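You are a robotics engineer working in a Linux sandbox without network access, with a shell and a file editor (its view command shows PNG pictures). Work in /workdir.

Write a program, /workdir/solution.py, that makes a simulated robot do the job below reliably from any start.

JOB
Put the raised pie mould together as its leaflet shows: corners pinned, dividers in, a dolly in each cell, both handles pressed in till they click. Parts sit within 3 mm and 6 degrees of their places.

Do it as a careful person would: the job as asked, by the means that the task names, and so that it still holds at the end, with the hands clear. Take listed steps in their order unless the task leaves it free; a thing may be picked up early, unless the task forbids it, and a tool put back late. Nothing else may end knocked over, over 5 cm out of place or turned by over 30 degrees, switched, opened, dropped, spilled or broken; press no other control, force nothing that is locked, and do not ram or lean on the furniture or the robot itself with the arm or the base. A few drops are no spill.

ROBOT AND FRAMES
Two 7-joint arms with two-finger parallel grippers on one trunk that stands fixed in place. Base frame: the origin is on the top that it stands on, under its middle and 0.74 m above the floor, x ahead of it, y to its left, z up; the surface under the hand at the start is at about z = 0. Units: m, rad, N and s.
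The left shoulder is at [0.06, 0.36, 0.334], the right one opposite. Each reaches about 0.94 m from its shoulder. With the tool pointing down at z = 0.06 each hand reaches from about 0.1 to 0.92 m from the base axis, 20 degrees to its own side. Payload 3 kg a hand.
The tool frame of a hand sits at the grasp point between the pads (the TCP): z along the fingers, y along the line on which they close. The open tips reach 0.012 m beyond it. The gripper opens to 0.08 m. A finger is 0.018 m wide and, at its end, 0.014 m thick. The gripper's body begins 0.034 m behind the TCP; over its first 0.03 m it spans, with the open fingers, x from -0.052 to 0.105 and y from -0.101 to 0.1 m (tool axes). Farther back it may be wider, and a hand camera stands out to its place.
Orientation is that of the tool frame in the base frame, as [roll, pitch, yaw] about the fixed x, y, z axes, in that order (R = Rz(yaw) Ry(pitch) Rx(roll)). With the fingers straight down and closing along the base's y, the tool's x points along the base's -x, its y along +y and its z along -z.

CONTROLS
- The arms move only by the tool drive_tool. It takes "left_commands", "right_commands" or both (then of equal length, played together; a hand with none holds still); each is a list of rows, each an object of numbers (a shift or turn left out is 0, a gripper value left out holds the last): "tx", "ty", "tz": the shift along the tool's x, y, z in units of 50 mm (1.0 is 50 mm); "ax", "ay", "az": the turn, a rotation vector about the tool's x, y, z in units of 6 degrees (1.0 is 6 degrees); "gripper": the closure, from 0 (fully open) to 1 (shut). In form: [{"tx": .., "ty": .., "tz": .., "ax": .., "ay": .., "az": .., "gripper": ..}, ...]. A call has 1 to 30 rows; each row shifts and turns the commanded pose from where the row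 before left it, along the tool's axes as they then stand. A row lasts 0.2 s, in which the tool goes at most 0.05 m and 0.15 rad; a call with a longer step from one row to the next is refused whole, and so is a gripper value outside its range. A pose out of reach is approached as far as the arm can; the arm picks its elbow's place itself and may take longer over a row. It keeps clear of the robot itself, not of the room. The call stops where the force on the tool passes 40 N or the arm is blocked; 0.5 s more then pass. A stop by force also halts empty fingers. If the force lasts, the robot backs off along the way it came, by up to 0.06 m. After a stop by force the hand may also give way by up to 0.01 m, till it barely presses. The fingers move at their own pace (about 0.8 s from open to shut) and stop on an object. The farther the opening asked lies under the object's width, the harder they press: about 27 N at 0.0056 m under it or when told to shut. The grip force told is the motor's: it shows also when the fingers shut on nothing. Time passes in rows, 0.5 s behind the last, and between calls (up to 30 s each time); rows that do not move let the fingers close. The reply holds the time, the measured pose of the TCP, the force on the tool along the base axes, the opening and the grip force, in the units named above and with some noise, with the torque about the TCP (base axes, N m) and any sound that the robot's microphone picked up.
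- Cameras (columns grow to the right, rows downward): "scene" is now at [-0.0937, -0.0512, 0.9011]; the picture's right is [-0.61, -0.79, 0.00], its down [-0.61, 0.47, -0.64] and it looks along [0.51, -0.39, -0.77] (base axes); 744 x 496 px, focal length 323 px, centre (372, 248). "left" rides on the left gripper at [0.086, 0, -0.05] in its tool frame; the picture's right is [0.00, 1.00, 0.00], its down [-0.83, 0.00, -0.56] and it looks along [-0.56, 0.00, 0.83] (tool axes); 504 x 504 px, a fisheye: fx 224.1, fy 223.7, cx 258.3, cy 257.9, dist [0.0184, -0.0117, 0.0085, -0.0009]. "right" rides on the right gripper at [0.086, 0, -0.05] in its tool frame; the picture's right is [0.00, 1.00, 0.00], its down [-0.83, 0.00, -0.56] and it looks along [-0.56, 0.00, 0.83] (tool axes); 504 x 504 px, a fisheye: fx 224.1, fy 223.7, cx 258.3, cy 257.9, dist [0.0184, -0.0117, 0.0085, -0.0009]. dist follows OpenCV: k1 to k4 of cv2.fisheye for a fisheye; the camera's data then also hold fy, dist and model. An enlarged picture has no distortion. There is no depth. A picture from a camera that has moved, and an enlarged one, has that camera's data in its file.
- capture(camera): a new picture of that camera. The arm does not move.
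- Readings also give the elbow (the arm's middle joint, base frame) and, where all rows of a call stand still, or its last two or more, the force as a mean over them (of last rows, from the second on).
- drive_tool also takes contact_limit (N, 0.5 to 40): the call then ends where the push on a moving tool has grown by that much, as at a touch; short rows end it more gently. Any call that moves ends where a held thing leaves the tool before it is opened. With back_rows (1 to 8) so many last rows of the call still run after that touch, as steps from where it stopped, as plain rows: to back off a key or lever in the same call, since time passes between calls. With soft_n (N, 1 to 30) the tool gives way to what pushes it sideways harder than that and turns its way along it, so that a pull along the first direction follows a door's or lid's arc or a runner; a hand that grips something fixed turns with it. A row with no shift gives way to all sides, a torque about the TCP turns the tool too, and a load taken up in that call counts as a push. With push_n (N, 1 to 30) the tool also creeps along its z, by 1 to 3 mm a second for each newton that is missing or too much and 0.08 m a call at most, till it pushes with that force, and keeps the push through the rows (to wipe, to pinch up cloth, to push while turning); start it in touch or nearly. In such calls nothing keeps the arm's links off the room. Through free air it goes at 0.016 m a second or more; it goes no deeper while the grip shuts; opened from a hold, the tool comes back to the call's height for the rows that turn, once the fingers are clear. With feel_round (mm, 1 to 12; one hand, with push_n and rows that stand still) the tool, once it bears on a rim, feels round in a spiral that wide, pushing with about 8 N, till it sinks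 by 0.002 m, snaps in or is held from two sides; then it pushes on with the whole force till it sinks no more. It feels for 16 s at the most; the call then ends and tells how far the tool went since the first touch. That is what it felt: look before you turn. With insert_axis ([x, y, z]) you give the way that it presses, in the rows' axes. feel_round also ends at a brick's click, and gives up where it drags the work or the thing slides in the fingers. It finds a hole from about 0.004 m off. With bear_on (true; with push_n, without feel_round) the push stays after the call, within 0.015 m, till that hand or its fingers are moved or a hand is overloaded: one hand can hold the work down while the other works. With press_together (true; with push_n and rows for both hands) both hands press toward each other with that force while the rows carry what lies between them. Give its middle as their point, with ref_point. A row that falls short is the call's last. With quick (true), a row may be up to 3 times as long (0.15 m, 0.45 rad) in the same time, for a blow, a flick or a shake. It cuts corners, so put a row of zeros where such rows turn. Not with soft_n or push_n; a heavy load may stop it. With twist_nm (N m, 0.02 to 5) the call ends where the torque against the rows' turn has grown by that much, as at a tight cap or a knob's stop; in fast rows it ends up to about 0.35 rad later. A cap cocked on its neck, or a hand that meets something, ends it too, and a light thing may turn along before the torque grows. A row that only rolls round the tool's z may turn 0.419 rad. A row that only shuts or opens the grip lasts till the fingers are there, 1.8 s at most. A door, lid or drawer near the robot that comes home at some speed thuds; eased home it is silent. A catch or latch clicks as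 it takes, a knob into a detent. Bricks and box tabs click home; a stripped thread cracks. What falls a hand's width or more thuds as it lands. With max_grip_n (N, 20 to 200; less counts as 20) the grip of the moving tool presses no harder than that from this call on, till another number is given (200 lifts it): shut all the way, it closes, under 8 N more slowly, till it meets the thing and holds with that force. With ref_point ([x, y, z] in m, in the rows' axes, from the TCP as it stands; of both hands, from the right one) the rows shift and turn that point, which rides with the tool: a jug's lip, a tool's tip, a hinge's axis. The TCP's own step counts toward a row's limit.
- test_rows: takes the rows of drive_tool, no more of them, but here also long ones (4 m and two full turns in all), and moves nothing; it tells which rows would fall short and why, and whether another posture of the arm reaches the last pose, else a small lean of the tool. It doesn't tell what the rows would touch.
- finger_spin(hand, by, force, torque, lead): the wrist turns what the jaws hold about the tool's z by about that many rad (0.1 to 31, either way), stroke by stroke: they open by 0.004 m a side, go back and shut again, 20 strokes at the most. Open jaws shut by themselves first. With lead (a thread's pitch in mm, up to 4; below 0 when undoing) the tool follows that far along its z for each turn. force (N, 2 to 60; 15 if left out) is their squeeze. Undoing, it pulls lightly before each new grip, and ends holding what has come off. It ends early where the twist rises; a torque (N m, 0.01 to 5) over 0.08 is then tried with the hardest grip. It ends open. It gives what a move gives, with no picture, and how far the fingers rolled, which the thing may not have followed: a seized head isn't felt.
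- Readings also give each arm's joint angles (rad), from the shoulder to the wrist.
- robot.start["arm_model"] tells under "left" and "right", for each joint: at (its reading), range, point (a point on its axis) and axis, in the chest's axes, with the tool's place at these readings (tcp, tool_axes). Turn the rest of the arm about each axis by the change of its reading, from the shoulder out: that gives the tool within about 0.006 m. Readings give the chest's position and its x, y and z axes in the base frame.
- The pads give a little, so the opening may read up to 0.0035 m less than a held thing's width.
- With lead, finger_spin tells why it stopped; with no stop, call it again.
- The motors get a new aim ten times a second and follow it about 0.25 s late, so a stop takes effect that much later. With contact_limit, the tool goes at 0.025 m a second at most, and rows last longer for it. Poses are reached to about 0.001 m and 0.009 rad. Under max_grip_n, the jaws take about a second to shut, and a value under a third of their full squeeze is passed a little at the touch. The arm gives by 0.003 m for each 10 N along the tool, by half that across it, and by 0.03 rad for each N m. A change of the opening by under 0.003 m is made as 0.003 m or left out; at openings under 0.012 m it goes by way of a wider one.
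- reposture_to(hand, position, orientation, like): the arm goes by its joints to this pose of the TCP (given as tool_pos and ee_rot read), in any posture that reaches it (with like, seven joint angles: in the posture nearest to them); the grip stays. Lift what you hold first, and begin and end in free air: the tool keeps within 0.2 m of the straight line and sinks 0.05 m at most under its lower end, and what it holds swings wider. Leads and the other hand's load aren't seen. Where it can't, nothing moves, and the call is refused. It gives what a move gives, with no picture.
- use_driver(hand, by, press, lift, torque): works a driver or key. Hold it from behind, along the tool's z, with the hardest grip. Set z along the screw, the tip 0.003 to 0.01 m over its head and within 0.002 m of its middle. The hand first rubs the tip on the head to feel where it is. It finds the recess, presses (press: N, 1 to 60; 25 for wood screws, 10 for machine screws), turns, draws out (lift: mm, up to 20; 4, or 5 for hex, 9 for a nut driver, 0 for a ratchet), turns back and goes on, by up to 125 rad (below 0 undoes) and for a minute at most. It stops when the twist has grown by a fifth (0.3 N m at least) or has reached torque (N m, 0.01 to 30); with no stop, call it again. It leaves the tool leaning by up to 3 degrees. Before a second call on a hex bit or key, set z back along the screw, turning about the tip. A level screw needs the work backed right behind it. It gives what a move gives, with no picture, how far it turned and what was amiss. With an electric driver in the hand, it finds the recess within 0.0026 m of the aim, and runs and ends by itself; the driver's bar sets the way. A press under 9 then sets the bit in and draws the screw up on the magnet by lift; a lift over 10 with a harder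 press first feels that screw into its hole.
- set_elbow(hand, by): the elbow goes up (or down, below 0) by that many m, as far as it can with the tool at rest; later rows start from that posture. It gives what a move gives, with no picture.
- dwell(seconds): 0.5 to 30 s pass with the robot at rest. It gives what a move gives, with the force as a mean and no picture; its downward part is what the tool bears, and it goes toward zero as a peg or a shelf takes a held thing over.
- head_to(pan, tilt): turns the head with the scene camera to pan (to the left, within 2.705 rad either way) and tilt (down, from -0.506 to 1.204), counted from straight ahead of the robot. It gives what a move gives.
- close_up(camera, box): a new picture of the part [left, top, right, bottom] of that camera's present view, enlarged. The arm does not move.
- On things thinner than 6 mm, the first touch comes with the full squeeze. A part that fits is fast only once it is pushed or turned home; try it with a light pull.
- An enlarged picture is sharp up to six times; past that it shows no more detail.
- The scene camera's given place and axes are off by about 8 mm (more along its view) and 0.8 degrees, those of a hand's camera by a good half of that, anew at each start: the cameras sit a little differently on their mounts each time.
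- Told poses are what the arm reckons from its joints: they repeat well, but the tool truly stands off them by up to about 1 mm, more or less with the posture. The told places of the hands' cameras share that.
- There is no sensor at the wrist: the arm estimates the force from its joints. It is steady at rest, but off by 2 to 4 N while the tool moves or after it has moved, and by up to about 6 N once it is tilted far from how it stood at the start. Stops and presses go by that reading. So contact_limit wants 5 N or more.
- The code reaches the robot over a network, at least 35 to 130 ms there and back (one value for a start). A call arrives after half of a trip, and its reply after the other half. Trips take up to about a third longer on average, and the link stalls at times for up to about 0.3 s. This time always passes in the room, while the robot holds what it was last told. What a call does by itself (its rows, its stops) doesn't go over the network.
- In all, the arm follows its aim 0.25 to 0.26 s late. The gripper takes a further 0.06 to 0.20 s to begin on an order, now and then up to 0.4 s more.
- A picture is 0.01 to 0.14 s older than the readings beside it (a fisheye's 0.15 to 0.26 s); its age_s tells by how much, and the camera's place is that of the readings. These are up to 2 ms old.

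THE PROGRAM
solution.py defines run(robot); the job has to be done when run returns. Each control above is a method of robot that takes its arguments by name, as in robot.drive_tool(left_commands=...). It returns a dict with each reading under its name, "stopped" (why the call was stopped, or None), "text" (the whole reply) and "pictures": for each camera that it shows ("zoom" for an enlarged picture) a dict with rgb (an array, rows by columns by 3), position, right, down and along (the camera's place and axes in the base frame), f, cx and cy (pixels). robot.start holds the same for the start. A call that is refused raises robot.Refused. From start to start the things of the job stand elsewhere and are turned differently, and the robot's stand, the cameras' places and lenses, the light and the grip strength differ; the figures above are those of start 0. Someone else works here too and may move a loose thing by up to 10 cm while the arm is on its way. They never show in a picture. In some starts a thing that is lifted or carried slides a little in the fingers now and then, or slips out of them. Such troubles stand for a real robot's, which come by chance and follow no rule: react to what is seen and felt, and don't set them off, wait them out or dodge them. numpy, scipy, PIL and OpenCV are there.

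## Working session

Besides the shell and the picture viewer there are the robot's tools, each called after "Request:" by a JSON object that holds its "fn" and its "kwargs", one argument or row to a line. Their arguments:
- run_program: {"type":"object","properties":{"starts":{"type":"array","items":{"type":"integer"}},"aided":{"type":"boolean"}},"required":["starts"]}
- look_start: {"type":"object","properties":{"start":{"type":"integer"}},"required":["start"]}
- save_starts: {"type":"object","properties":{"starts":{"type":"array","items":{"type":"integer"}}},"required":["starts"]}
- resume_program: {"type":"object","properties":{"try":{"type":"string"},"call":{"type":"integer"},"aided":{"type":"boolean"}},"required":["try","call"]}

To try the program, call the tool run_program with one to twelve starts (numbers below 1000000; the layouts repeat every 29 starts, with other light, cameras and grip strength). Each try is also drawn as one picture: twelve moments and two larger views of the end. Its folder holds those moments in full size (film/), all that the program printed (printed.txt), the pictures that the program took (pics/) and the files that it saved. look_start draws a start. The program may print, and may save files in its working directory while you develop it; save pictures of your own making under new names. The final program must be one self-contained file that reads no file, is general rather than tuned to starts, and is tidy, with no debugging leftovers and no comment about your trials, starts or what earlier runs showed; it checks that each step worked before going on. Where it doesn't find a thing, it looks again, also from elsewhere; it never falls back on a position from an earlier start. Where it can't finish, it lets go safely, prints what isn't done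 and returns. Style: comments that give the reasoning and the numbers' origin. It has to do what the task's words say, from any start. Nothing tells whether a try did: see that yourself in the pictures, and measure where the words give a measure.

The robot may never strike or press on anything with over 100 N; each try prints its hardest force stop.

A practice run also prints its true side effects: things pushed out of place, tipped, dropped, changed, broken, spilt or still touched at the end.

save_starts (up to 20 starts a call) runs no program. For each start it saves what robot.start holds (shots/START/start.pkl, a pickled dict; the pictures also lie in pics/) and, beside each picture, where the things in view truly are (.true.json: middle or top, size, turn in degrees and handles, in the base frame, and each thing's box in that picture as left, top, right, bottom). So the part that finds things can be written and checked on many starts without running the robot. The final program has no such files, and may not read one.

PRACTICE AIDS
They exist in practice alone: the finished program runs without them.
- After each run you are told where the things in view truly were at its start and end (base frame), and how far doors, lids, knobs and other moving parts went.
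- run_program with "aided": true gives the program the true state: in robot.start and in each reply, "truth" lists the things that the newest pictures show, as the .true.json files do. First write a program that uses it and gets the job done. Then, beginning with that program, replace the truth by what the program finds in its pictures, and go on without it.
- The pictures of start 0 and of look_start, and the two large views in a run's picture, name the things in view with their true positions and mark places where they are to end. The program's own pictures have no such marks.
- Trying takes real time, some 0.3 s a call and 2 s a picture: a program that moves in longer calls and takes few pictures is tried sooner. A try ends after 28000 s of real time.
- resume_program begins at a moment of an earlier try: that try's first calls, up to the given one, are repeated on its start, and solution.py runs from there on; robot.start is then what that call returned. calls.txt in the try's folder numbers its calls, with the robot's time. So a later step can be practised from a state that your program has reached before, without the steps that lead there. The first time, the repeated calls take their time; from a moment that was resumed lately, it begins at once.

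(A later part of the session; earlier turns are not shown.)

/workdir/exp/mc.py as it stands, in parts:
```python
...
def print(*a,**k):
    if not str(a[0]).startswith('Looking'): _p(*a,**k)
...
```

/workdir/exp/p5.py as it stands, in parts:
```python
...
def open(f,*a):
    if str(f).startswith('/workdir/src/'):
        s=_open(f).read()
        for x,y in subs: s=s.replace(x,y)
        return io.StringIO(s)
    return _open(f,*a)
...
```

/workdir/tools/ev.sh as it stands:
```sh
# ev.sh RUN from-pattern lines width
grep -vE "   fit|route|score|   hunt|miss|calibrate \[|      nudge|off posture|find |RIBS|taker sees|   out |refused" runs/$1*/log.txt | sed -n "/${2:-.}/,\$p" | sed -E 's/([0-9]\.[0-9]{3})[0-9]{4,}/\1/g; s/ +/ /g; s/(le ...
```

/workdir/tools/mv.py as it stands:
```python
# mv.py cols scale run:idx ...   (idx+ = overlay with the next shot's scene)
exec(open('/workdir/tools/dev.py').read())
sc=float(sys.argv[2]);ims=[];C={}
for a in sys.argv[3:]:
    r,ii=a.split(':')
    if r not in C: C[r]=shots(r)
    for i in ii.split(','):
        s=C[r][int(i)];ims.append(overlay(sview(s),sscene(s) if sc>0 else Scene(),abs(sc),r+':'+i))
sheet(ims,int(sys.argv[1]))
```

Request:
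{"fn": "run_program", "kwargs": {
  "starts": [182,183,184,185,186,187,188,189,190,191,192,193]
}}

```text
start 182: the program ran to its end; ended at 810 s after 444 calls; force stops 0; side effects: none; picture: runs/050_start182/film.png
truly, at the start (base frame, m): mould base middle [0.277, -0.462, 0.007], turned -5.0 degrees; long mould wall middle [0.286, -0.164, 0.044], turned -77.0 degrees; short mould wall middle [0.215, -0.123, 0.044], turned -77.0 degrees; copper divider middle [0.157, -0.136, 0.048], turned -77.0 degrees; long mould wall middle [0.345, -0.15, 0.044], turned -77.0 degrees; short mould wall middle [0.24, -0.232, 0.044], turned -77.0 degrees; copper divider middle [0.182, -0.245, 0.048], turned -77.0 degrees; corner pin middle [0.424, -0.619, 0.048], turned -78.0 degrees; corner pin middle [0.432, -0.661, 0.048], turned -78.0 degrees; corner pin middle [0.469, -0.608, 0.048], turned -78.0 degrees; corner pin middle [0.477, -0.651, 0.048], turned -78.0 degrees; pie dolly middle [0.447, -0.326, 0.045], turned -96.0 degrees; pie dolly middle [0.187, -0.609, 0.045], turned 44.0 degrees; pie dolly middle [0.298, -0.665, 0.045], turned 15.0 degrees; mould handle middle [0.376, -0.608, 0.043], turned 12.0 degrees; mould handle middle [0.393, -0.689, 0.043], turned 12.0 degrees
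truly, at the end (base frame, m): mould base middle [0.366, -0.47, 0.007], turned -5.0 degrees; long mould wall middle [0.369, -0.438, 0.04], turned -5.0 degrees; short mould wall middle [0.456, -0.478, 0.04], turned 86.0 degrees; copper divider middle [0.395, -0.473, 0.053], turned 85.0 degrees; long mould wall middle [0.364, -0.502, 0.04], turned 175.0 degrees; short mould wall middle [0.276, -0.463, 0.04], turned 85.0 degrees; copper divider middle [0.337, -0.467, 0.053], turned 86.0 degrees; corner pin middle [0.459, -0.446, 0.049], turned -49.0 degrees; corner pin middle [0.279, -0.431, 0.049], turned -117.0 degrees; corner pin middle [0.454, -0.509, 0.049], turned -49.0 degrees; corner pin middle [0.274, -0.495, 0.049], turned -162.0 degrees; pie dolly middle [0.425, -0.475, 0.059], turned -94.0 degrees; pie dolly middle [0.365, -0.47, 0.059], turned 86.0 degrees; pie dolly middle [0.308, -0.466, 0.059], turned -4.0 degrees; mould handle middle [0.486, -0.48, 0.025], turned -5.0 degrees; mould handle middle [0.246, -0.461, 0.025], turned -4.0 degrees
The mould is together: every part is in its place and both handles have clicked.

start 183: the program ran to its end; ended at 899 s after 476 calls; force stops 0; side effects: none; picture: runs/050_start183/film.png
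truly, at the start (base frame, m): mould base middle [0.272, -0.398, 0.007], turned 175.0 degrees; long mould wall middle [0.351, -0.081, 0.044], turned -97.0 degrees; short mould wall middle [0.298, -0.018, 0.044], turned -97.0 degrees; copper divider middle [0.238, -0.011, 0.048], turned -97.0 degrees; long mould wall middle [0.41, -0.088, 0.044], turned -97.0 degrees; short mould wall middle [0.285, -0.129, 0.044], turned -97.0 degrees; copper divider middle [0.225, -0.122, 0.048], turned -97.0 degrees; corner pin middle [0.426, -0.525, 0.048], turned -89.0 degrees; corner pin middle [0.426, -0.568, 0.048], turned -89.0 degrees; corner pin middle [0.472, -0.523, 0.048], turned -89.0 degrees; corner pin middle [0.472, -0.567, 0.048], turned -89.0 degrees; pie dolly middle [0.19, -0.534, 0.045], turned -35.0 degrees; pie dolly middle [0.547, -0.598, 0.045], turned -131.0 degrees; pie dolly middle [0.29, -0.564, 0.045], turned -4.0 degrees; mould handle middle [0.381, -0.505, 0.043], turned 1.0 degrees; mould handle middle [0.382, -0.587, 0.043], turned 1.0 degrees
truly, at the end (base frame, m): mould base middle [0.362, -0.378, 0.007], turned -154.0 degrees; long mould wall middle [0.376, -0.406, 0.04], turned -154.0 degrees; short mould wall middle [0.443, -0.338, 0.04], turned 117.0 degrees; copper divider middle [0.388, -0.365, 0.053], turned 116.0 degrees; long mould wall middle [0.348, -0.349, 0.04], turned 26.0 degrees; short mould wall middle [0.281, -0.417, 0.04], turned 116.0 degrees; copper divider middle [0.336, -0.39, 0.053], turned 116.0 degrees; corner pin middle [0.429, -0.31, 0.049], turned -19.0 degrees; corner pin middle [0.267, -0.389, 0.049], turned -131.0 degrees; corner pin middle [0.457, -0.366, 0.049], turned -19.0 degrees; corner pin middle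 [0.295, -0.446, 0.049], turned -155.0 degrees; pie dolly middle [0.414, -0.353, 0.059], turned 26.0 degrees; pie dolly middle [0.309, -0.404, 0.059], turned 116.0 degrees; pie dolly middle [0.362, -0.378, 0.059], turned 26.0 degrees; mould handle middle [0.254, -0.431, 0.025], turned 26.0 degrees; mould handle middle [0.47, -0.325, 0.025], turned 27.0 degrees
Looking again, because the base is not where it was.
The mould is together: every part is in its place and both handles have clicked.

start 184: the program ran to its end; ended at 663 s after 397 calls; force stops 0; side effects: none; picture: runs/050_start184/film.png
truly, at the start (base frame, m): mould base middle [0.33, -0.279, 0.007], turned -95.0 degrees; long mould wall middle [0.377, 0.001, 0.044], turned -90.0 degrees; short mould wall middle [0.317, 0.057, 0.044], turned -90.0 degrees; copper divider middle [0.257, 0.058, 0.048], turned -90.0 degrees; long mould wall middle [0.437, 0.001, 0.044], turned -90.0 degrees; short mould wall middle [0.317, -0.055, 0.044], turned -90.0 degrees; copper divider middle [0.257, -0.054, 0.048], turned -90.0 degrees; corner pin middle [0.376, -0.522, 0.048], turned -105.0 degrees; corner pin middle [0.364, -0.564, 0.048], turned -105.0 degrees; corner pin middle [0.421, -0.533, 0.048], turned -105.0 degrees; corner pin middle [0.409, -0.575, 0.048], turned -105.0 degrees; pie dolly middle [0.445, -0.368, 0.045], turned -41.0 degrees; pie dolly middle [0.192, -0.238, 0.045], turned -8.0 degrees; mould handle middle [0.337, -0.492, 0.043], turned -15.0 degrees; mould handle middle [0.317, -0.571, 0.043], turned -15.0 degrees; pin block middle [0.372, -0.543, 0.016], turned -105.0 degrees
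truly, at the end (base frame, m): mould base middle [0.329, -0.279, 0.007], turned -95.0 degrees; long mould wall middle [0.361, -0.282, 0.04], turned -95.0 degrees; short mould wall middle [0.337, -0.189, 0.04], turned 175.0 degrees; copper divider middle [0.331, -0.251, 0.053], turned 175.0 degrees; long mould wall middle [0.297, -0.277, 0.04], turned 85.0 degrees; short mould wall middle [0.322, -0.369, 0.04], turned 175.0 degrees; copper divider middle [0.327, -0.308, 0.053], turned 175.0 degrees; corner pin middle [0.369, -0.192, 0.049], turned -50.0 degrees; corner pin middle [0.354, -0.372, 0.049], turned -95.0 degrees; corner pin middle [0.305, -0.186, 0.049], turned -50.0 degrees; corner pin middle [0.29, -0.366, 0.049], turned -94.0 degrees; pie dolly middle [0.33, -0.279, 0.059], turned -5.0 degrees; pie dolly middle [0.334, -0.22, 0.059], turned -5.0 degrees; pie dolly middle [0.324, -0.338, 0.059], turned -95.0 degrees; mould handle middle [0.34, -0.159, 0.025], turned 85.0 degrees; mould handle middle [0.319, -0.398, 0.025], turned 85.0 degrees
The mould is together: every part is in its place and both handles have clicked.

start 185: the program ran to its end; ended at 900 s after 487 calls; force stops 0; side effects: none; picture: runs/050_start185/film.png
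truly, at the start (base frame, m): mould base middle [0.289, -0.246, 0.007], turned -8.0 degrees; long mould wall middle [0.381, -0.005, 0.044], turned -81.0 degrees; short mould wall middle [0.313, 0.04, 0.044], turned -81.0 degrees; copper divider middle [0.254, 0.031, 0.048], turned -81.0 degrees; long mould wall middle [0.44, 0.005, 0.044], turned -81.0 degrees; short mould wall middle [0.331, -0.07, 0.044], turned -81.0 degrees; copper divider middle [0.272, -0.08, 0.048], turned -81.0 degrees; corner pin middle [0.334, -0.545, 0.048], turned -82.0 degrees; corner pin middle [0.339, -0.588, 0.048], turned -82.0 degrees; corner pin middle [0.38, -0.538, 0.048], turned -82.0 degrees; corner pin middle [0.385, -0.581, 0.048], turned -82.0 degrees; pie dolly middle [0.214, -0.535, 0.045], turned -5.0 degrees; pie dolly middle [0.334, -0.375, 0.045], turned 173.0 degrees; pie dolly middle [0.445, -0.449, 0.045], turned -99.0 degrees; mould handle middle [0.287, -0.532, 0.043], turned 8.0 degrees; mould handle middle [0.298, -0.613, 0.043], turned 8.0 degrees
truly, at the end (base frame, m): mould base middle [0.358, -0.254, 0.007], turned -8.0 degrees; long mould wall middle [0.353, -0.287, 0.04], turned 172.0 degrees; short mould wall middle [0.447, -0.266, 0.04], turned -99.0 degrees; copper divider middle [0.39, -0.259, 0.053], turned -106.0 degrees; long mould wall middle [0.363, -0.221, 0.04], turned -8.0 degrees; short mould wall middle [0.269, -0.241, 0.04], turned -99.0 degrees; copper divider middle [0.329, -0.251, 0.053], turned -101.0 degrees; corner pin middle [0.442, -0.299, 0.049], turned -53.0 degrees; corner pin middle [0.263, -0.274, 0.049], turned -91.0 degrees; corner pin middle [0.452, -0.234, 0.049], turned -54.0 degrees; corner pin middle [0.274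, -0.208, 0.049], turned -77.0 degrees; pie dolly middle [0.357, -0.254, 0.059], turned -8.0 degrees; pie dolly middle [0.416, -0.262, 0.059], turned 170.0 degrees; pie dolly middle [0.299, -0.246, 0.059], turned -98.0 degrees; mould handle middle [0.477, -0.271, 0.025], turned -8.0 degrees; mould handle middle [0.239, -0.237, 0.025], turned -8.0 degrees
Looking again, because the fingers shut to 0.0 mm on the dolly.
The mould is together: every part is in its place and both handles have clicked.

start 186: the program ran to its end; ended at 874 s after 466 calls; force stops 0; side effects: none; picture: runs/050_start186/film.png
truly, at the start (base frame, m): mould base middle [0.148, -0.677, 0.007], turned 118.0 degrees; long mould wall middle [0.346, -0.211, 0.044], turned -93.0 degrees; short mould wall middle [0.29, -0.152, 0.044], turned -93.0 degrees; copper divider middle [0.23, -0.149, 0.048], turned -93.0 degrees; long mould wall middle [0.406, -0.215, 0.044], turned -93.0 degrees; short mould wall middle [0.283, -0.264, 0.044], turned -93.0 degrees; copper divider middle [0.224, -0.261, 0.048], turned -93.0 degrees; corner pin middle [0.39, -0.731, 0.048], turned -91.0 degrees; corner pin middle [0.388, -0.774, 0.048], turned -91.0 degrees; corner pin middle [0.436, -0.731, 0.048], turned -91.0 degrees; corner pin middle [0.435, -0.774, 0.048], turned -91.0 degrees; pie dolly middle [0.259, -0.456, 0.045], turned 167.0 degrees; pie dolly middle [0.326, -0.545, 0.045], turned 99.0 degrees; pie dolly middle [0.398, -0.636, 0.045], turned -147.0 degrees; mould handle middle [0.345, -0.71, 0.043], turned -1.0 degrees; mould handle middle [0.344, -0.792, 0.043], turned -1.0 degrees
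truly, at the end (base frame, m): mould base middle [0.153, -0.681, 0.007], turned 133.0 degrees; long mould wall middle [0.13, -0.702, 0.04], turned 133.0 degrees; short mould wall middle [0.214, -0.747, 0.04], turned -137.0 degrees; copper divider middle [0.173, -0.702, 0.053], turned 43.0 degrees; long mould wall middle [0.177, -0.658, 0.04], turned -47.0 degrees; short mould wall middle [0.092, -0.614, 0.04], turned -137.0 degrees; copper divider middle [0.134, -0.658, 0.053], turned 43.0 degrees; corner pin middle [0.191, -0.769, 0.049], turned -98.0 degrees; corner pin middle [0.069, -0.636, 0.049], turned -159.0 degrees; corner pin middle [0.238, -0.725, 0.049], turned -116.0 degrees; corner pin middle [0.116, -0.593, 0.049], turned 179.0 degrees; pie dolly middle [0.193, -0.724, 0.059], turned 133.0 degrees; pie dolly middle [0.153, -0.68, 0.059], turned 43.0 degrees; pie dolly middle [0.114, -0.637, 0.059], turned -137.0 degrees; mould handle middle [0.235, -0.769, 0.025], turned -47.0 degrees; mould handle middle [0.072, -0.593, 0.025], turned -47.0 degrees
Looking again, because the base is not where it was.
The mould is together: every part is in its place and both handles have clicked.

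start 187: the program ran to its end; ended at 858 s after 482 calls; force stops 0; side effects: none; picture: runs/050_start187/film.png
truly, at the start (base frame, m): mould base middle [0.318, -0.467, 0.007], turned -9.0 degrees; long mould wall middle [0.323, -0.184, 0.044], turned -87.0 degrees; short mould wall middle [0.26, -0.132, 0.044], turned -87.0 degrees; copper divider middle [0.2, -0.135, 0.048], turned -87.0 degrees; long mould wall middle [0.383, -0.181, 0.044], turned -87.0 degrees; short mould wall middle [0.266, -0.244, 0.044], turned -87.0 degrees; copper divider middle [0.206, -0.247, 0.048], turned -87.0 degrees; corner pin middle [0.32, -0.668, 0.048], turned -126.0 degrees; corner pin middle [0.294, -0.702, 0.048], turned -126.0 degrees; corner pin middle [0.358, -0.694, 0.048], turned -126.0 degrees; corner pin middle [0.331, -0.729, 0.048], turned -126.0 degrees; pie dolly middle [0.163, -0.612, 0.045], turned 56.0 degrees; pie dolly middle [0.134, -0.749, 0.045], turned 114.0 degrees; pie dolly middle [0.506, -0.765, 0.045], turned 19.0 degrees; mould handle middle [0.295, -0.626, 0.043], turned -36.0 degrees; mould handle middle [0.247, -0.692, 0.043], turned -36.0 degrees
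truly, at the end (base frame, m): mould base middle [0.32, -0.542, 0.007], turned -10.0 degrees; long mould wall middle [0.325, -0.51, 0.04], turned -10.0 degrees; short mould wall middle [0.408, -0.557, 0.04], turned -100.0 degrees; copper divider middle [0.348, -0.546, 0.053], turned 80.0 degrees; long mould wall middle [0.314, -0.574, 0.04], turned 171.0 degrees; short mould wall middle [0.231, -0.527, 0.04], turned 80.0 degrees; copper divider middle [0.29, -0.537, 0.053], turned 80.0 degrees; corner pin middle [0.402, -0.588, 0.049], turned -141.0 degrees; corner pin middle [0.225, -0.559, 0.049], turned -33.0 degrees; corner pin middle [0.414, -0.525, 0.049], turned -97.0 degrees; corner pin middle [0.236, -0.495, 0.049], turned -144.0 degrees; pie dolly middle [0.378, -0.553, 0.059], turned 80.0 degrees; pie dolly middle [0.32, -0.543, 0.059], turned 170.0 degrees; pie dolly middle [0.262, -0.534, 0.059], turned -99.0 degrees; mould handle middle [0.201, -0.522, 0.025], turned -9.0 degrees; mould handle middle [0.438, -0.562, 0.025], turned -10.0 degrees
Looking again, because the base is not where it was.
The mould is together: every part is in its place and both handles have clicked.

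start 188: the program ran to its end; ended at 730 s after 410 calls; force stops 0; side effects: none; picture: runs/050_start188/film.png
truly, at the start (base frame, m): mould base middle [0.241, -0.177, 0.007], turned -174.0 degrees; long mould wall middle [0.394, 0.104, 0.044], turned -82.0 degrees; short mould wall middle [0.327, 0.151, 0.044], turned -82.0 degrees; copper divider middle [0.267, 0.142, 0.048], turned -82.0 degrees; long mould wall middle [0.454, 0.113, 0.044], turned -82.0 degrees; short mould wall middle [0.343, 0.04, 0.044], turned -82.0 degrees; copper divider middle [0.284, 0.031, 0.048], turned -82.0 degrees; corner pin middle [0.439, -0.403, 0.048], turned -97.0 degrees; corner pin middle [0.433, -0.446, 0.048], turned -97.0 degrees; corner pin middle [0.485, -0.408, 0.048], turned -97.0 degrees; corner pin middle [0.479, -0.451, 0.048], turned -97.0 degrees; pie dolly middle [0.444, -0.546, 0.045], turned -127.0 degrees; pie dolly middle [0.281, -0.369, 0.045], turned -146.0 degrees; pie dolly middle [0.252, -0.457, 0.045], turned -77.0 degrees; mould handle middle [0.397, -0.378, 0.043], turned -7.0 degrees; mould handle middle [0.387, -0.459, 0.043], turned -7.0 degrees
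truly, at the end (base frame, m): mould base middle [0.343, -0.166, 0.007], turned -174.0 degrees; long mould wall middle [0.347, -0.198, 0.04], turned -174.0 degrees; short mould wall middle [0.433, -0.156, 0.04], turned -83.0 degrees; copper divider middle [0.372, -0.164, 0.053], turned -84.0 degrees; long mould wall middle [0.34, -0.134, 0.04], turned 7.0 degrees; short mould wall middle [0.253, -0.177, 0.04], turned -84.0 degrees; copper divider middle [0.315, -0.17, 0.053], turned -84.0 degrees; corner pin middle [0.429, -0.124, 0.049], turned -42.0 degrees; corner pin middle [0.25, -0.145, 0.049], turned -18.0 degrees; corner pin middle [0.437, -0.188, 0.049], turned -84.0 degrees; corner pin middle [0.257, -0.208, 0.049], turned -38.0 degrees; pie dolly middle [0.285, -0.173, 0.059], turned -173.0 degrees; pie dolly middle [0.4, -0.16, 0.059], turned -174.0 degrees; pie dolly middle [0.343, -0.167, 0.059], turned -83.0 degrees; mould handle middle [0.462, -0.153, 0.025], turned 7.0 degrees; mould handle middle [0.224, -0.18, 0.025], turned -174.0 degrees
The mould is together: every part is in its place and both handles have clicked.

start 189: the program ran to its end; ended at 725 s after 436 calls; force stops 0; side effects: none; picture: runs/050_start189/film.png
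truly, at the start (base frame, m): mould base middle [0.33, -0.205, 0.007], turned -90.0 degrees; long mould wall middle [0.362, 0.055, 0.044], turned -88.0 degrees; short mould wall middle [0.3, 0.109, 0.044], turned -88.0 degrees; copper divider middle [0.24, 0.106, 0.048], turned -88.0 degrees; long mould wall middle [0.422, 0.057, 0.044], turned -88.0 degrees; short mould wall middle [0.304, -0.003, 0.044], turned -88.0 degrees; copper divider middle [0.244, -0.006, 0.048], turned -88.0 degrees; corner pin middle [0.364, -0.46, 0.048], turned -89.0 degrees; corner pin middle [0.364, -0.503, 0.048], turned -89.0 degrees; corner pin middle [0.41, -0.458, 0.048], turned -89.0 degrees; corner pin middle [0.41, -0.502, 0.048], turned -89.0 degrees; pie dolly middle [0.166, -0.47, 0.045], turned 171.0 degrees; pie dolly middle [0.2, -0.24, 0.045], turned -17.0 degrees; pie dolly middle [0.435, -0.256, 0.045], turned -82.0 degrees; mould handle middle [0.319, -0.442, 0.043], turned 1.0 degrees; mould handle middle [0.32, -0.524, 0.043], turned 1.0 degrees
truly, at the end (base frame, m): mould base middle [0.33, -0.205, 0.007], turned -90.0 degrees; long mould wall middle [0.298, -0.205, 0.04], turned 90.0 degrees; short mould wall middle [0.33, -0.115, 0.04], turned 180.0 degrees; copper divider middle [0.33, -0.176, 0.053], turned 180.0 degrees; long mould wall middle [0.362, -0.205, 0.04], turned -90.0 degrees; short mould wall middle [0.33, -0.295, 0.04], turned -180.0 degrees; copper divider middle [0.33, -0.234, 0.053], turned 180.0 degrees; corner pin middle [0.298, -0.115, 0.049], turned 1.0 degrees; corner pin middle [0.298, -0.295, 0.049], turned -135.0 degrees; corner pin middle [0.363, -0.115, 0.049], turned -47.0 degrees; corner pin middle [0.362, -0.295, 0.049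], turned -135.0 degrees; pie dolly middle [0.33, -0.264, 0.059], turned 90.0 degrees; pie dolly middle [0.33, -0.146, 0.059], turned 0.0 degrees; pie dolly middle [0.331, -0.205, 0.059], turned -90.0 degrees; mould handle middle [0.33, -0.085, 0.025], turned 90.0 degrees; mould handle middle [0.33, -0.325, 0.025], turned -90.0 degrees
Looking again, because the pin has slipped out of the fingers.
The mould is together: every part is in its place and both handles have clicked.

start 190: the program ran to its end; ended at 683 s after 391 calls; force stops 0; side effects: none; picture: runs/050_start190/film.png
truly, at the start (base frame, m): mould base middle [0.35, -0.507, 0.007], turned -100.0 degrees; long mould wall middle [0.328, -0.232, 0.044], turned -95.0 degrees; short mould wall middle [0.273, -0.171, 0.044], turned -95.0 degrees; copper divider middle [0.214, -0.165, 0.048], turned -95.0 degrees; long mould wall middle [0.388, -0.237, 0.044], turned -95.0 degrees; short mould wall middle [0.263, -0.282, 0.044], turned -95.0 degrees; copper divider middle [0.203, -0.277, 0.048], turned -95.0 degrees; corner pin middle [0.397, -0.739, 0.048], turned -110.0 degrees; corner pin middle [0.381, -0.779, 0.048], turned -110.0 degrees; corner pin middle [0.441, -0.754, 0.048], turned -110.0 degrees; corner pin middle [0.425, -0.795, 0.048], turned -110.0 degrees; pie dolly middle [0.155, -0.585, 0.045], turned 146.0 degrees; pie dolly middle [0.051, -0.735, 0.045], turned 131.0 degrees; pie dolly middle [0.189, -0.458, 0.045], turned -39.0 degrees; mould handle middle [0.362, -0.705, 0.043], turned -20.0 degrees; mould handle middle [0.333, -0.782, 0.043], turned -20.0 degrees
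truly, at the end (base frame, m): mould base middle [0.35, -0.507, 0.007], turned -100.0 degrees; long mould wall middle [0.382, -0.513, 0.04], turned -100.0 degrees; short mould wall middle [0.334, -0.596, 0.04], turned 170.0 degrees; copper divider middle [0.344, -0.536, 0.053], turned 170.0 degrees; long mould wall middle [0.318, -0.502, 0.04], turned 80.0 degrees; short mould wall middle [0.366, -0.419, 0.04], turned 170.0 degrees; copper divider middle [0.355, -0.478, 0.053], turned 170.0 degrees; corner pin middle [0.366, -0.602, 0.049], turned -53.0 degrees; corner pin middle [0.303, -0.591, 0.049], turned 122.0 degrees; corner pin middle [0.397, -0.424, 0.049], turned -145.0 degrees; corner pin middle [0.335, -0.413, 0.049], turned -169.0 degrees; pie dolly middle [0.35, -0.508, 0.059], turned -100.0 degrees; pie dolly middle [0.361, -0.449, 0.059], turned 80.0 degrees; pie dolly middle [0.34, -0.567, 0.059], turned -100.0 degrees; mould handle middle [0.329, -0.626, 0.025], turned -100.0 degrees; mould handle middle [0.371, -0.389, 0.025], turned -100.0 degrees
The mould is together: every part is in its place and both handles have clicked.

start 191: the program ran to its end; ended at 808 s after 440 calls; force stops 0; side effects: none; picture: runs/050_start191/film.png
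truly, at the start (base frame, m): mould base middle [0.294, -0.469, 0.007], turned -172.0 degrees; long mould wall middle [0.31, -0.204, 0.044], turned -94.0 degrees; short mould wall middle [0.254, -0.144, 0.044], turned -94.0 degrees; copper divider middle [0.194, -0.141, 0.048], turned -94.0 degrees; long mould wall middle [0.37, -0.208, 0.044], turned -94.0 degrees; short mould wall middle [0.247, -0.256, 0.044], turned -94.0 degrees; copper divider middle [0.187, -0.252, 0.048], turned -94.0 degrees; corner pin middle [0.412, -0.736, 0.048], turned -77.0 degrees; corner pin middle [0.421, -0.778, 0.048], turned -77.0 degrees; corner pin middle [0.457, -0.725, 0.048], turned -77.0 degrees; corner pin middle [0.466, -0.768, 0.048], turned -77.0 degrees; pie dolly middle [0.146, -0.768, 0.045], turned 165.0 degrees; pie dolly middle [0.131, -0.61, 0.045], turned 151.0 degrees; pie dolly middle [0.293, -0.791, 0.045], turned -38.0 degrees; mould handle middle [0.364, -0.727, 0.043], turned 13.0 degrees; mould handle middle [0.382, -0.807, 0.043], turned 13.0 degrees
truly, at the end (base frame, m): mould base middle [0.366, -0.459, 0.007], turned -172.0 degrees; long mould wall middle [0.37, -0.49, 0.04], turned -172.0 degrees; short mould wall middle [0.455, -0.446, 0.04], turned 98.0 degrees; copper divider middle [0.395, -0.454, 0.053], turned 98.0 degrees; long mould wall middle [0.361, -0.427, 0.04], turned 8.0 degrees; short mould wall middle [0.277, -0.471, 0.04], turned 98.0 degrees; copper divider middle [0.336, -0.462, 0.053], turned 98.0 degrees; corner pin middle [0.45, -0.415, 0.049], turned -33.0 degrees; corner pin middle [0.272, -0.439, 0.049], turned -149.0 degrees; corner pin middle [0.459, -0.478, 0.049], turned -35.0 degrees; corner pin middle [0.281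, -0.502, 0.049], turned -173.0 degrees; pie dolly middle [0.365, -0.459, 0.059], turned -172.0 degrees; pie dolly middle [0.423, -0.451, 0.059], turned -172.0 degrees; pie dolly middle [0.307, -0.467, 0.059], turned -82.0 degrees; mould handle middle [0.485, -0.442, 0.025], turned 8.0 degrees; mould handle middle [0.247, -0.475, 0.025], turned 8.0 degrees
The mould is together: every part is in its place and both handles have clicked.

start 192: the program ran to its end; ended at 6816 s after 2516 calls; force stops 1, the hardest at 72 N; side effects: none; picture: runs/050_start192/film.png
truly, at the start (base frame, m): mould base middle [0.353, -0.497, 0.007], turned -179.0 degrees; long mould wall middle [0.259, -0.142, 0.044], turned -121.0 degrees; short mould wall middle [0.236, -0.063, 0.044], turned -121.0 degrees; copper divider middle [0.184, -0.032, 0.048], turned -121.0 degrees; long mould wall middle [0.31, -0.172, 0.044], turned -121.0 degrees; short mould wall middle [0.179, -0.159, 0.044], turned -121.0 degrees; copper divider middle [0.127, -0.129, 0.048], turned -121.0 degrees; corner pin middle [0.433, -0.656, 0.048], turned -101.0 degrees; corner pin middle [0.424, -0.699, 0.048], turned -101.0 degrees; corner pin middle [0.479, -0.664, 0.048], turned -101.0 degrees; corner pin middle [0.47, -0.707, 0.048], turned -101.0 degrees; pie dolly middle [0.14, -0.486, 0.045], turned 12.0 degrees; pie dolly middle [0.312, -0.333, 0.045], turned 36.0 degrees; pie dolly middle [0.118, -0.67, 0.045], turned 11.0 degrees; mould handle middle [0.393, -0.629, 0.043], turned -11.0 degrees; mould handle middle [0.378, -0.709, 0.043], turned -11.0 degrees
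truly, at the end (base frame, m): mould base middle [0.373, -0.514, 0.007], turned 176.0 degrees; long mould wall middle [0.371, -0.545, 0.04], turned 176.0 degrees; short mould wall middle [0.463, -0.52, 0.04], turned 86.0 degrees; copper divider middle [0.402, -0.516, 0.053], turned 86.0 degrees; long mould wall middle [0.375, -0.482, 0.04], turned -4.0 degrees; short mould wall middle [0.283, -0.508, 0.04], turned 86.0 degrees; copper divider middle [0.344, -0.512, 0.053], turned 86.0 degrees; corner pin middle [0.461, -0.551, 0.049], turned -67.0 degrees; corner pin middle [0.281, -0.539, 0.049], turned 132.0 degrees; corner pin middle [0.465, -0.488, 0.049], turned -57.0 degrees; corner pin middle [0.285, -0.476, 0.049], turned -164.0 degrees; pie dolly middle [0.372, -0.514, 0.059], turned -4.0 degrees; pie dolly middle [0.432, -0.518, 0.059], turned -4.0 degrees; pie dolly middle [0.31, -0.507, 0.059], turned -5.0 degrees; mould handle middle [0.493, -0.522, 0.025], turned -4.0 degrees; mould handle middle [0.451, -0.104, 0.019], turned 105.0 degrees
Looking again, because the dolly has slipped out of the fingers.
Looking again, because the arm was stopped on its way.
Looking again, because the arm was stopped on its way.
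Looking again, because the right hand met the handle too early.
Looking again, because the right hand met the handle too early.
Looking again, because the right hand met the handle too early.
Looking again, because the left hand met the handle too early.
Looking again, because the right hand met the handle too early.
Looking again, because the right hand met the handle too early.
Looking again, because the right hand met the handle too early.
Looking again, because the hands have no way to pass the handle.
Looking again, because the fingers shut to 0.0 mm on the handle.
Looking again, because the fingers shut to 19.2 mm on the handle.
Looking again, because the right hand met the handle too early.
Looking again, because the hands have no way to pass the handle.
Looking again, because the right hand met the handle too early.
Looking again, because the arm has no free way.
Looking again, because the left hand met the handle too early.
Looking again, because the left hand met the handle too early.
Looking again, because the left hand met the handle too early.
Looking again, because the left hand met the handle too early.
Looking again, because the left hand met the handle too early.
Looking again, because the left hand met the handle too early.
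Looking again, because the left hand met the handle too early.
Looking again, because the hands have no way to pass the handle.
Looking again, because the right hand met the handle too early.
Looking again, because the right hand met the handle too early.
Looking again, because the hands have no way to pass the handle.
Not finished, because the work does not get on. Not in place: 1 x handle.

start 193: the program ran to its end; ended at 884 s after 491 calls; force stops 0; side effects: none; picture: runs/050_start193/film.png
truly, at the start (base frame, m): mould base middle [0.304, -0.428, 0.007], turned -10.0 degrees; long mould wall middle [0.292, -0.186, 0.044], turned -97.0 degrees; short mould wall middle [0.239, -0.123, 0.044], turned -97.0 degrees; copper divider middle [0.179, -0.116, 0.048], turned -97.0 degrees; long mould wall middle [0.351, -0.194, 0.044], turned -97.0 degrees; short mould wall middle [0.225, -0.234, 0.044], turned -97.0 degrees; copper divider middle [0.166, -0.227, 0.048], turned -97.0 degrees; corner pin middle [0.368, -0.593, 0.048], turned -79.0 degrees; corner pin middle [0.375, -0.636, 0.048], turned -79.0 degrees; corner pin middle [0.414, -0.584, 0.048], turned -79.0 degrees; corner pin middle [0.421, -0.627, 0.048], turned -79.0 degrees; pie dolly middle [0.598, -0.654, 0.045], turned -90.0 degrees; mould handle middle [0.32, -0.582, 0.043], turned 11.0 degrees; mould handle middle [0.336, -0.662, 0.043], turned 11.0 degrees; pie mould leaflet middle [0.589, -0.348, 0.133], turned -87.0 degrees; pin block middle [0.374, -0.614, 0.016], turned -79.0 degrees
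truly, at the end (base frame, m): mould base middle [0.34, -0.479, 0.007], turned 7.0 degrees; long mould wall middle [0.344, -0.511, 0.04], turned -173.0 degrees; short mould wall middle [0.429, -0.468, 0.04], turned -83.0 degrees; copper divider middle [0.369, -0.476, 0.053], turned 97.0 degrees; long mould wall middle [0.336, -0.447, 0.04], turned 7.0 degrees; short mould wall middle [0.25, -0.491, 0.04], turned 97.0 degrees; copper divider middle [0.311, -0.483, 0.053], turned 97.0 degrees; corner pin middle [0.426, -0.436, 0.049], turned -30.0 degrees; corner pin middle [0.246, -0.459, 0.049], turned -83.0 degrees; corner pin middle [0.434, -0.5, 0.049], turned -46.0 degrees; corner pin middle [0.254, -0.522, 0.049], turned -106.0 degrees; pie dolly middle [0.34, -0.48, 0.059], turned 97.0 degrees; pie dolly middle [0.281, -0.487, 0.059], turned -83.0 degrees; pie dolly middle [0.399, -0.471, 0.059], turned -174.0 degrees; mould handle middle [0.221, -0.494, 0.025], turned -173.0 degrees; mould handle middle [0.459, -0.464, 0.025], turned 7.0 degrees
The mould is together: every part is in its place and both handles have clicked.
```

```bash
cd /workdir; export OMP_NUM_THREADS=1; (nohup nice python exp/mc.py 0 116 > /tmp/mc0.txt 2>&1 &) ; sed -n '/MOVE long/,/MOVE dolly/p' runs/050_start185/log.txt | grep -vE "route|miss|score" | awk '/MOVE pin/{p=1} /MOVE divider/{p=0} !p' | sed -E 's/([0-9]\.[0-9]{3})[0-9]{4,}/\1/g; s/ +/ /g; s/(lean [-0-9.]*) .* t /\1 t /' | cut -c1-120; grep -A14 "MOVE divider" runs/050_start185/log.txt | grep miss
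```

```text
[21] MOVE long wall base [0. 0.032] cost 1.2 lean 0.20 t 146.2
[22] fit rack [ 0.2 2.8 -0.1 9.4 -2.3 0.4] sup 0.73 0.73 n 1591
[23] fit long wall [ 1.1 -0.9 -0.3 -10.4 0.2 -3.4] sup 0.63 0.64 n 369
[23] gap 0.004 [-2.7 0.4 2.5]
[24] fit long wall held [ 0.5 -0.3 0.2 0.3 -2.2 -4.9] sup 0.73 0.73 n 382
[24] fit long wall held [ 0.8 -0.3 1.4 -2.6 -11. -4.8] sup 0.71 0.72 n 383
[24] fit long wall held [ 0.5 -0.3 0.3 -0. -3.3 -5.3] sup 0.73 0.73 n 383
[25] fit base [-1.2 1.3 0.6 0.9 3.2 1.7] sup 0.79 0.80 n 642
[26] fit long wall held [ 0.4 -0.1 0.1 -0.8 -3.3 -3.2] sup 0.74 0.75 n 385
[26] fit long wall held [ 0.3 -0.1 -0.3 -0.5 -2.3 -2.8] sup 0.73 0.74 n 382
[26] fit long wall held [ 0.5 -0.1 0.5 -3.8 -5.6 -3.6] sup 0.73 0.74 n 382
[26] fit base alone [-0.1 -0. -0.2 0.4 -0.7 -0.6] sup 0.63 0.63 n 840
[26] binds 8.177 [-1.7 0.4 4.2]
[26] binds 8.077 [-1.2 0. 0.9]
[26] FEEL time: 183.4 right joints allow a turn about the tool's z of: [1.92, -4.014] the right tool went since the firs
[26] STOP stopped in row 2 (right hand): it sank and bears again, or is held from two sides; the commanded pose is now t
[26] seat [ 0.925 -0.371 -0.519] [-2. -1. 1.7]
[27] fit long wall [ 0.7 -0.1 -0.3 -8.6 0.6 0. ] sup 0.67 0.68 n 325
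[27] tow 0.586 None None
[27] MOVE long wall base [ 0. -0.032] cost 1.5 lean 0.45 t 191.1
[28] fit rack [-0.2 -2.3 -0.5 -5.1 -3.8 -2.7] sup 0.78 0.78 n 1335
[29] fit long wall [-0.6 -0.7 -0.2 0.3 -0.1 3.2] sup 0.59 0.61 n 449
[29] gap 0.004 [ 0.5 -0.1 1.4]
[30] fit long wall held [ 0.9 -0. 0.5 -0.5 -2.3 -1.5] sup 0.75 0.77 n 328
[30] fit long wall held [ 0.6 -0. -0.4 -0.4 3.1 -1.5] sup 0.74 0.76 n 329
[30] fit long wall held [ 0.9 -0. 1.1 -1.2 -10. -1.3] sup 0.75 0.77 n 330
[31] fit base [ 0.2 -0.1 0.7 -1.4 3.6 -0.7] sup 0.70 0.70 n 831
[32] fit long wall held [ 0.4 0.1 0.6 0.4 -2.9 -2.7] sup 0.76 0.78 n 331
[32] fit long wall held [ 0.2 0.1 0. 0.3 0.2 -2.9] sup 0.74 0.76 n 331
[32] fit long wall held [ 0.3 0.1 1. 0. -9.9 -3.3] sup 0.78 0.80 n 333
[32] fit base alone [-0.1 -0. -0.3 -0.1 -0.8 0.7] sup 0.71 0.72 n 456
[32] binds 7.136 [-0.4 -1.3 0.9]
[32] binds 6.537 [-1. -0.7 -0.5]
[32] FEEL time: 240.8 right joints allow a turn about the tool's z of: [1.92, -4.712] the right tool went since the firs
[32] seat [ 1.381 -2.6 -3.361] [-1.3 -1.6 0.6]
[33] fit base [-1.7 2.4 -0.6 0. 8.9 5.9] sup 0.68 0.68 n 1382
[34] fit long wall [-0.1 -0.4 -0. -4.9 0.2 1.4] sup 0.66 0.68 n 458
[54] MOVE divider base [0.029 0. ] cost 1.2 lean 0.20 t 413.6
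[55] fit rack [-0.4 -1.2 0.1 -1.9 -3. 0.3] sup 0.77 0.77 n 948
[56] fit divider [-2. -0.4 -0.3 -5.9 -0.6 -0.5] sup 0.58 0.65 n 305
[56] gap 0.003 [-0.5 -0.2 0.5]
[57] fit divider held [ 0.3 -0.1 0.4 -0.5 3.2 0.4] sup 0.57 0.64 n 346
[57] fit divider held [ 0.4 -0.2 0.4 0.9 3.1 1.3] sup 0.61 0.68 n 346
[57] fit divider held [ 0.2 -0.1 0.5 1.1 16.1 1.1] sup 0.61 0.67 n 346
[58] fit base [ 1.3 -1.1 0.3 -8.5 -2.4 2. ] sup 0.74 0.74 n 1406
[59] fit divider held [ 1.3 -0.1 -0.1 2. 0.9 5.1] sup 0.66 0.73 n 324
[59] fit divider held [ -1.2 0. 2.5 -2. -14.2 -1.6] sup 0.50 0.56 n 304
[59] fit divider held [ 0.6 -0.1 0.2 2. 1.3 5.1] sup 0.63 0.70 n 326
[59] fit base alone [-0. -0.1 0.1 0.9 -0.3 -1.3] sup 0.67 0.67 n 615
[59] binds 10.318 [ 0.1 1.4 -3.3]
[59] binds 10.318 [ 0.1 1.4 -3.3]
[59] seat [-0.629 0.252 10.322] [ 0.1 1.4 -3.3]
[59] binds 10.318 [ 0.1 1.4 -3.3]
[60] fit divider [-0.4 0.5 0.2 3.2 -0.2 0.2] sup 0.16 0.26 n 204
[60] press 0.1122 [-1.3 -0.6 3.3] 0
[60] press 0.1119 [-0.7 -1.3 7.9] 0
[60] press 0.1114 [-1. -1.5 10.1] 0
[60] press 0.1104 [-1.4 0.6 15.1] 0
[60] press 0.109 [-1. 0.7 17.6] 0
[60] press 0.1077 [-1.6 0.7 20.3] 0
[60] press 0.1069 [-2.4 0.1 22.5] 0
[60] press 0.1062 [-3.5 -1.7 25.9] 0
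[60] press 0.106 [-6.3 -6.1 33.8] 0
[60] patted 0.000 [-1.1 0.5 2.5]
[60] MOVE divider base [-0.029 0. ] cost 1.6 lean 0.45 t 461.5
[61] fit rack [ 1. 0.7 -0.9 -3.2 -5.5 1.9] sup 0.81 0.81 n 763
[62] fit divider [-1.5 0.3 0.3 14.9 -1. -5.5] sup 0.59 0.65 n 277
[62] gap 0.003 [-1.2 0.2 1.9]
[63] fit divider held [ 0.5 -0.1 0.6 0.5 3.9 2.2] sup 0.75 0.81 n 342
[63] fit divider held [-0.6 -0.1 2.8 -1.2 -7.9 -0.8] sup 0.55 0.61 n 345
[63] fit divider held [ 0.5 -0.1 0.6 0.5 4.5 2.2] sup 0.75 0.81 n 340
[64] fit base [-0.1 0.2 0.1 -3.4 -2.1 0.1] sup 0.39 0.39 n 1428
[64] fit base alone [ 0.1 0.2 0.3 -0.5 -0.5 0.6] sup 0.94 0.95 n 387
[65] fit divider held [ 0. -0. 0.9 -0.3 3.2 2.4] sup 0.73 0.77 n 333
[65] fit divider held [ 0.3 -0.3 0.6 -2.2 3.9 -1.9] sup 0.63 0.64 n 333
[65] fit divider held [ 0. -0.1 0.9 -0.3 4.1 2.5] sup 0.71 0.77 n 333
[65] fit base alone [-0.2 0. 0.4 0.3 -1. 0.4] sup 0.69 0.69 n 599
[65] binds 7.682 [ 0. 1.6 -3.7]
[65] binds 7.682 [ 0. 1.6 -3.7]
[65] seat [ 0.335 -0.175 7.683] [ 0. 1.6 -3.7]
[65] binds 7.682 [ 0. 1.6 -3.7]
[66] fit divider [-1.2 -0.7 0.4 -9.1 -0.5 -4.4] sup 0.26 0.34 n 197
[66] press 0.1106 [-0.9 -0.2 0.2] 0
[66] press 0.1102 [-1. -0.5 5.2] 0
[66] press 0.1099 [0.5 0.4 9.9] 0
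[66] press 0.1089 [-1.5 0.5 15.8] 0
[66] press 0.1077 [-1.6 1. 17.4] 0
[66] press 0.1073 [-4.7 -0.2 23.9] 0
[66] patted 0.000 [-0.7 -0.3 1.4]
[66] MOVE dolly base [0.059 0. ] cost 2.0 lean 0.45 t 504.6
[56]       miss [ 0.  -0.  -0.4] lag [-0.4  0.1] [-2. -1.  3.] [-0.9  0.2  0.7]
[62]       miss [-0.2  0.4 -0.2] lag [-0.  -0.2] [ 5.  2. -3.] [-0.4  0.1  1.3]
```

```bash
cd /workdir; export OMP_NUM_THREADS=1; python tools/mv.py 3 1.1 050_start185:57,58,59,63,64,65; sed -n 1,100p src/c_parts.py
```

```text
# -------------------------------------------------------------------------- drawings
# Sizes in mm, measured on the kit.  Each origin is the middle of the thing's underside.

def draw_board(half_x, half_y, height):
    s = Shape()
    s.block((-half_x, half_x), (-half_y, half_y), (0, height))
    for k in (-1, 1):  # the corners are rounded, so the lines stop short of them
        s.line((5 - half_x, k * half_y, height), (half_x - 5, k * half_y, height))
        s.line((k * half_x, 5 - half_y, height), (k * half_x, half_y - 5, height))
    return s


def draw_base():
    s = draw_board(135.7, 49.85, 14)
    for k in (-1, 1):
        s.frame(0, k * 32, 14, 61.3, 3.3)
        s.frame(k * 90, 0, 14, 3.3, 19.3)
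        s.frame(k * 120, 0, 14, 5.3, 16.3)
        s.ring(k * 90, 32, 14, 4.1)
        s.ring(k * 90, -32, 14, 4.1)
    return s


def draw_rack():
    s = draw_board(100, 110, 18)
    for k in (-1, 1):
        s.frame(0, 60 + k * 30, 18, 60.5, 2.4)
        s.frame(k * 56, -30, 18, 18.5, 2.4)
        s.frame(k * 56, -90, 18, 30.4, 2.1)
    return s


def draw_block():
    s = draw_board(65, 65, 32)
    for k in (-1, 1):
        s.ring(k * 22.4, -2, 32, 2.9)
        s.ring(k * 22.4, 43, 32, 2.9)
        s.frame(k * 41, -47, 32, 15.5, 4.6)
    return s


def draw_wall(outline, knuckle_x, knuckle_z):
    s = Shape()
    s.plate(outline, 3.9)
    s.slab(outline[:3], 3.9)
    s.slab(outline[3:], 3.9)
    for x in (-knuckle_x, knuckle_x):
        s.turned(x, [(7.25, z) for z in knuckle_z])
        s.ring(x, 0, knuckle_z[1], 4.5)  # the funnel that takes the pin
    return s


def draw_short_wall():
    outline = [(16.5, 0), (18, 1.5), (18, 8), (24.8, 8), (23.75, 64.7), (20.95, 68)]
    return draw_wall(outline, 32, (8, 36.2))


def draw_long_wall():
    s = draw_wall([(58.5, 0), (60, 1.5), (60, 8), (79, 8), (82.2, 11.2), (82.2, 68)],
                  90, (37, 68))
    for x in (-32.7, -25.3, 25.3, 32.7):  # ribs for the dividers, on the -y face only
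        s.block((x - 1.7, x + 1.7), (-5, -2), (8, 65))
        for side in (-1.7, 1.7):
            s.line((x + side, -5, 8), (x + side, -5, 63))
    return s


def draw_divider():
    s = Shape()
    outline = [(27.9, 0), (29.5, 1.6), (29.5, 56), (16, 56), (12.9, 78)]
    s.plate(outline, 2.9)
    s.slab(outline[:3], 2.9)
    s.slab(outline[3:], 2.9)
    return s


def draw_pin():
    s = Shape()
    s.turned(0, [(1.0, 0), (2.5, 2), (2.5, 67)])
    s.turned(0, [(7, 67), (7, 81), (5, 83)])
    return s


def draw_dolly():
    s = Shape()
    s.rounded(22.2, 22.2, 0.6, 51, 4.3)
    s.turned(0, [(8.85, 51), (8.85, 65.7)])
    s.turned(0, [(8.85, 65.7), (13.4, 71), (13.4, 83.7), (8.1, 89.5)])
    return s


def draw_handle():
    s = Shape()
    s.rounded(23.9, 7.9, 8, 38, 3.5)
    tab = [(13.5, 0), (15, 1.5), (15, 8)]
    s.plate(tab, 8)
    s.slab(tab, 8)
    return s
```

View /workdir/view/a.png

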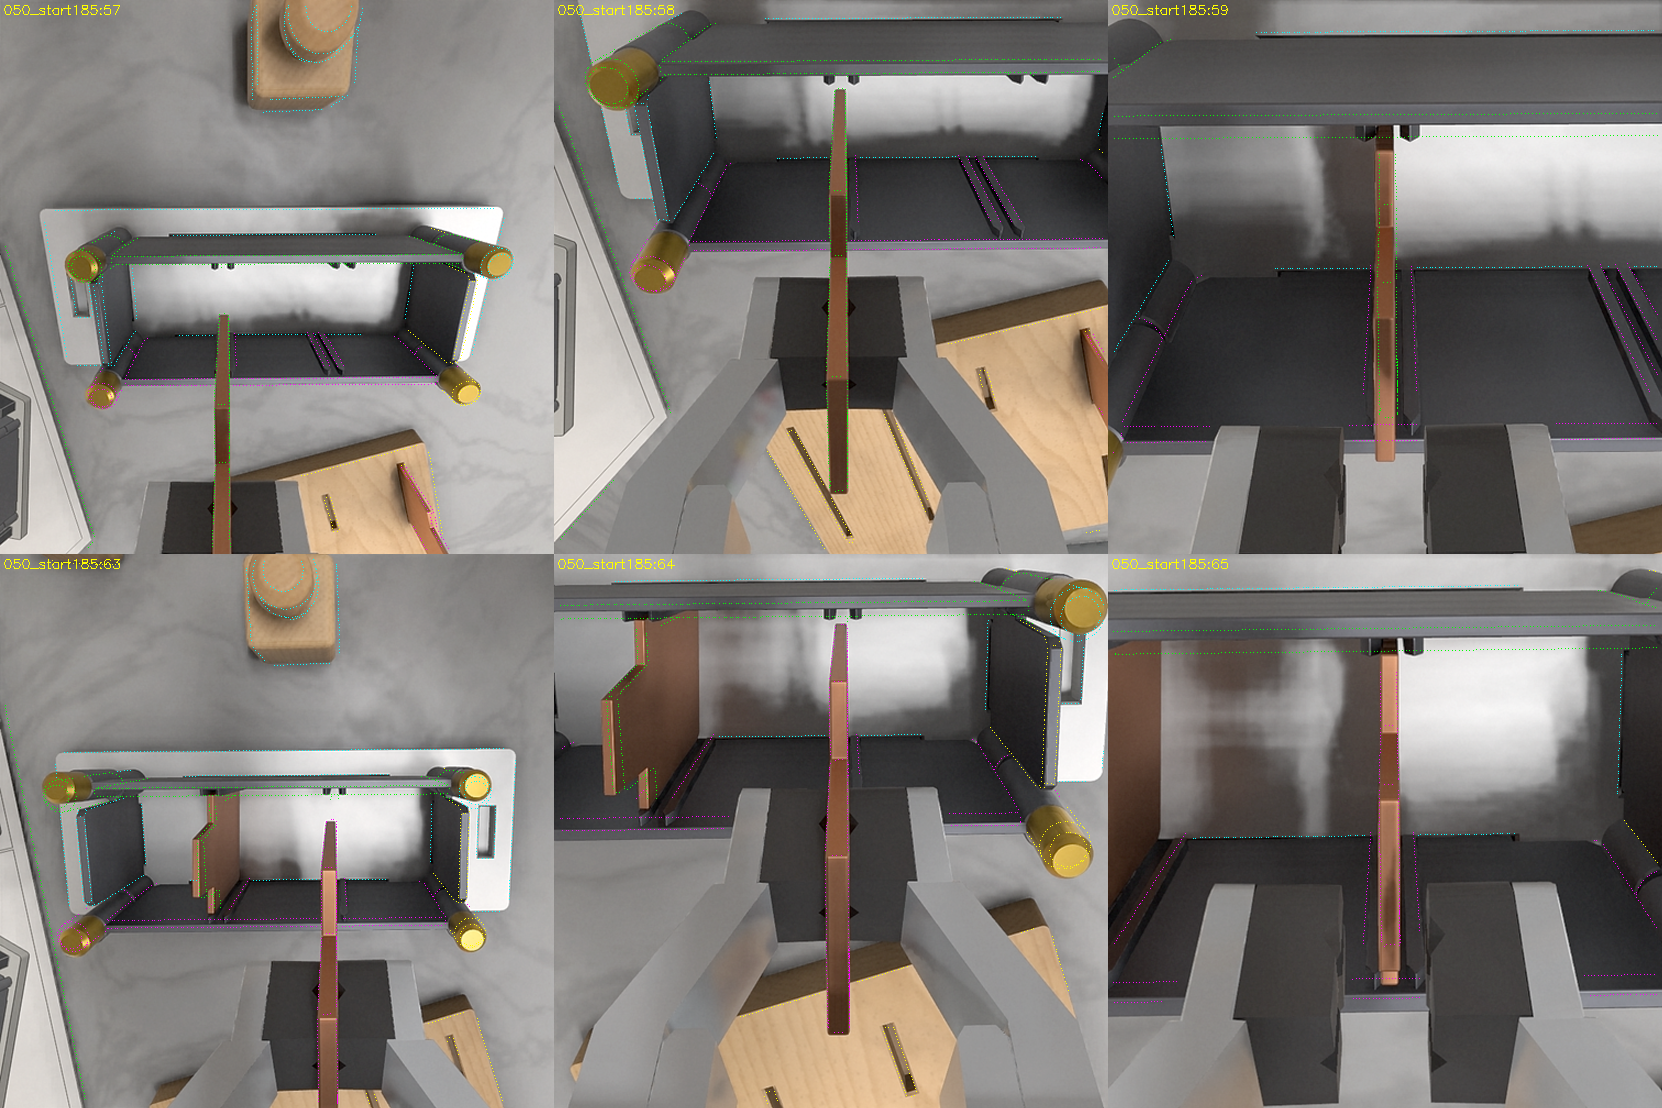

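```bash
cd /workdir; cat > exp/y7.py <<'E'
import glob,re,collections
C=collections.Counter();D=collections.defaultdict(list)
for f in sorted(glob.glob('runs/*/log.txt')):
    if int(f[5:8])<20: continue
    cur=None
    for l in open(f):
        m=re.match(r'\[\d+\] MOVE (.*?) (base|block|rack|None) ',l)
        if m: cur=m[1] if m[2]=='base' else None;b=None
        if cur and ' binds' in l and b is None: b=float(l.split()[2])
        if cur and ' seat ' in l:
            C[cur]+=1
            if b is not None: D[cur].append('%s%s:%.0f'%(f[6:9],f[14:-8],b))
            cur=None
for k in C: print(k,C[k],len(D[k]),*D[k][-32:])
E
python exp/y7.py; grep -B1 -A1 "at the inner sides" -r bak/*/i_job.py -l | head -3; cat /tmp/mc0.txt
```

```text
short wall 190 9 24_132:7 39_136:6 39_136:9 43_141:8 44_146:7 44_149:6 48_172:7 49_177:6 50_193:7
long wall 174 112 48_170:8 48_170:7 48_171:8 48_171:6 48_172:7 48_173:8 48_173:8 48_175:8 48_175:8 49_176:8 49_177:7 49_177:8 49_178:8 49_179:8 49_180:9 49_181:8 49_181:8 50_182:8 50_183:8 50_183:8 50_184:8 50_185:8 50_185:7 50_186:8 50_187:8 50_188:8 50_188:8 50_190:7 50_191:9 50_191:8 50_192:9 50_193:8
pin 334 0
divider 156 9 20_120:11 24_139:11 39_132:55 39_136:12 45_158:10 49_178:57 49_180:7 50_185:10 50_185:8
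dolly 222 2 24_130:75 24_130:57
handle 136 46 43_142:8 43_144:7 43_147:8 43_149:8 44_143:8 45_158:6 45_159:7 45_161:7 45_162:6 48_165:7 48_167:7 48_168:6 48_171:6 49_177:5 49_178:7 49_179:7 49_179:7 49_180:6 49_181:5 49_181:7 50_183:7 50_184:5 50_184:6 50_185:7 50_186:7 50_187:7 50_187:8 50_188:7 50_189:7 50_190:7 50_192:6 50_193:7
bak/src_043/i_job.py
bak/src_047/i_job.py
bak/src_048b/i_job.py
```

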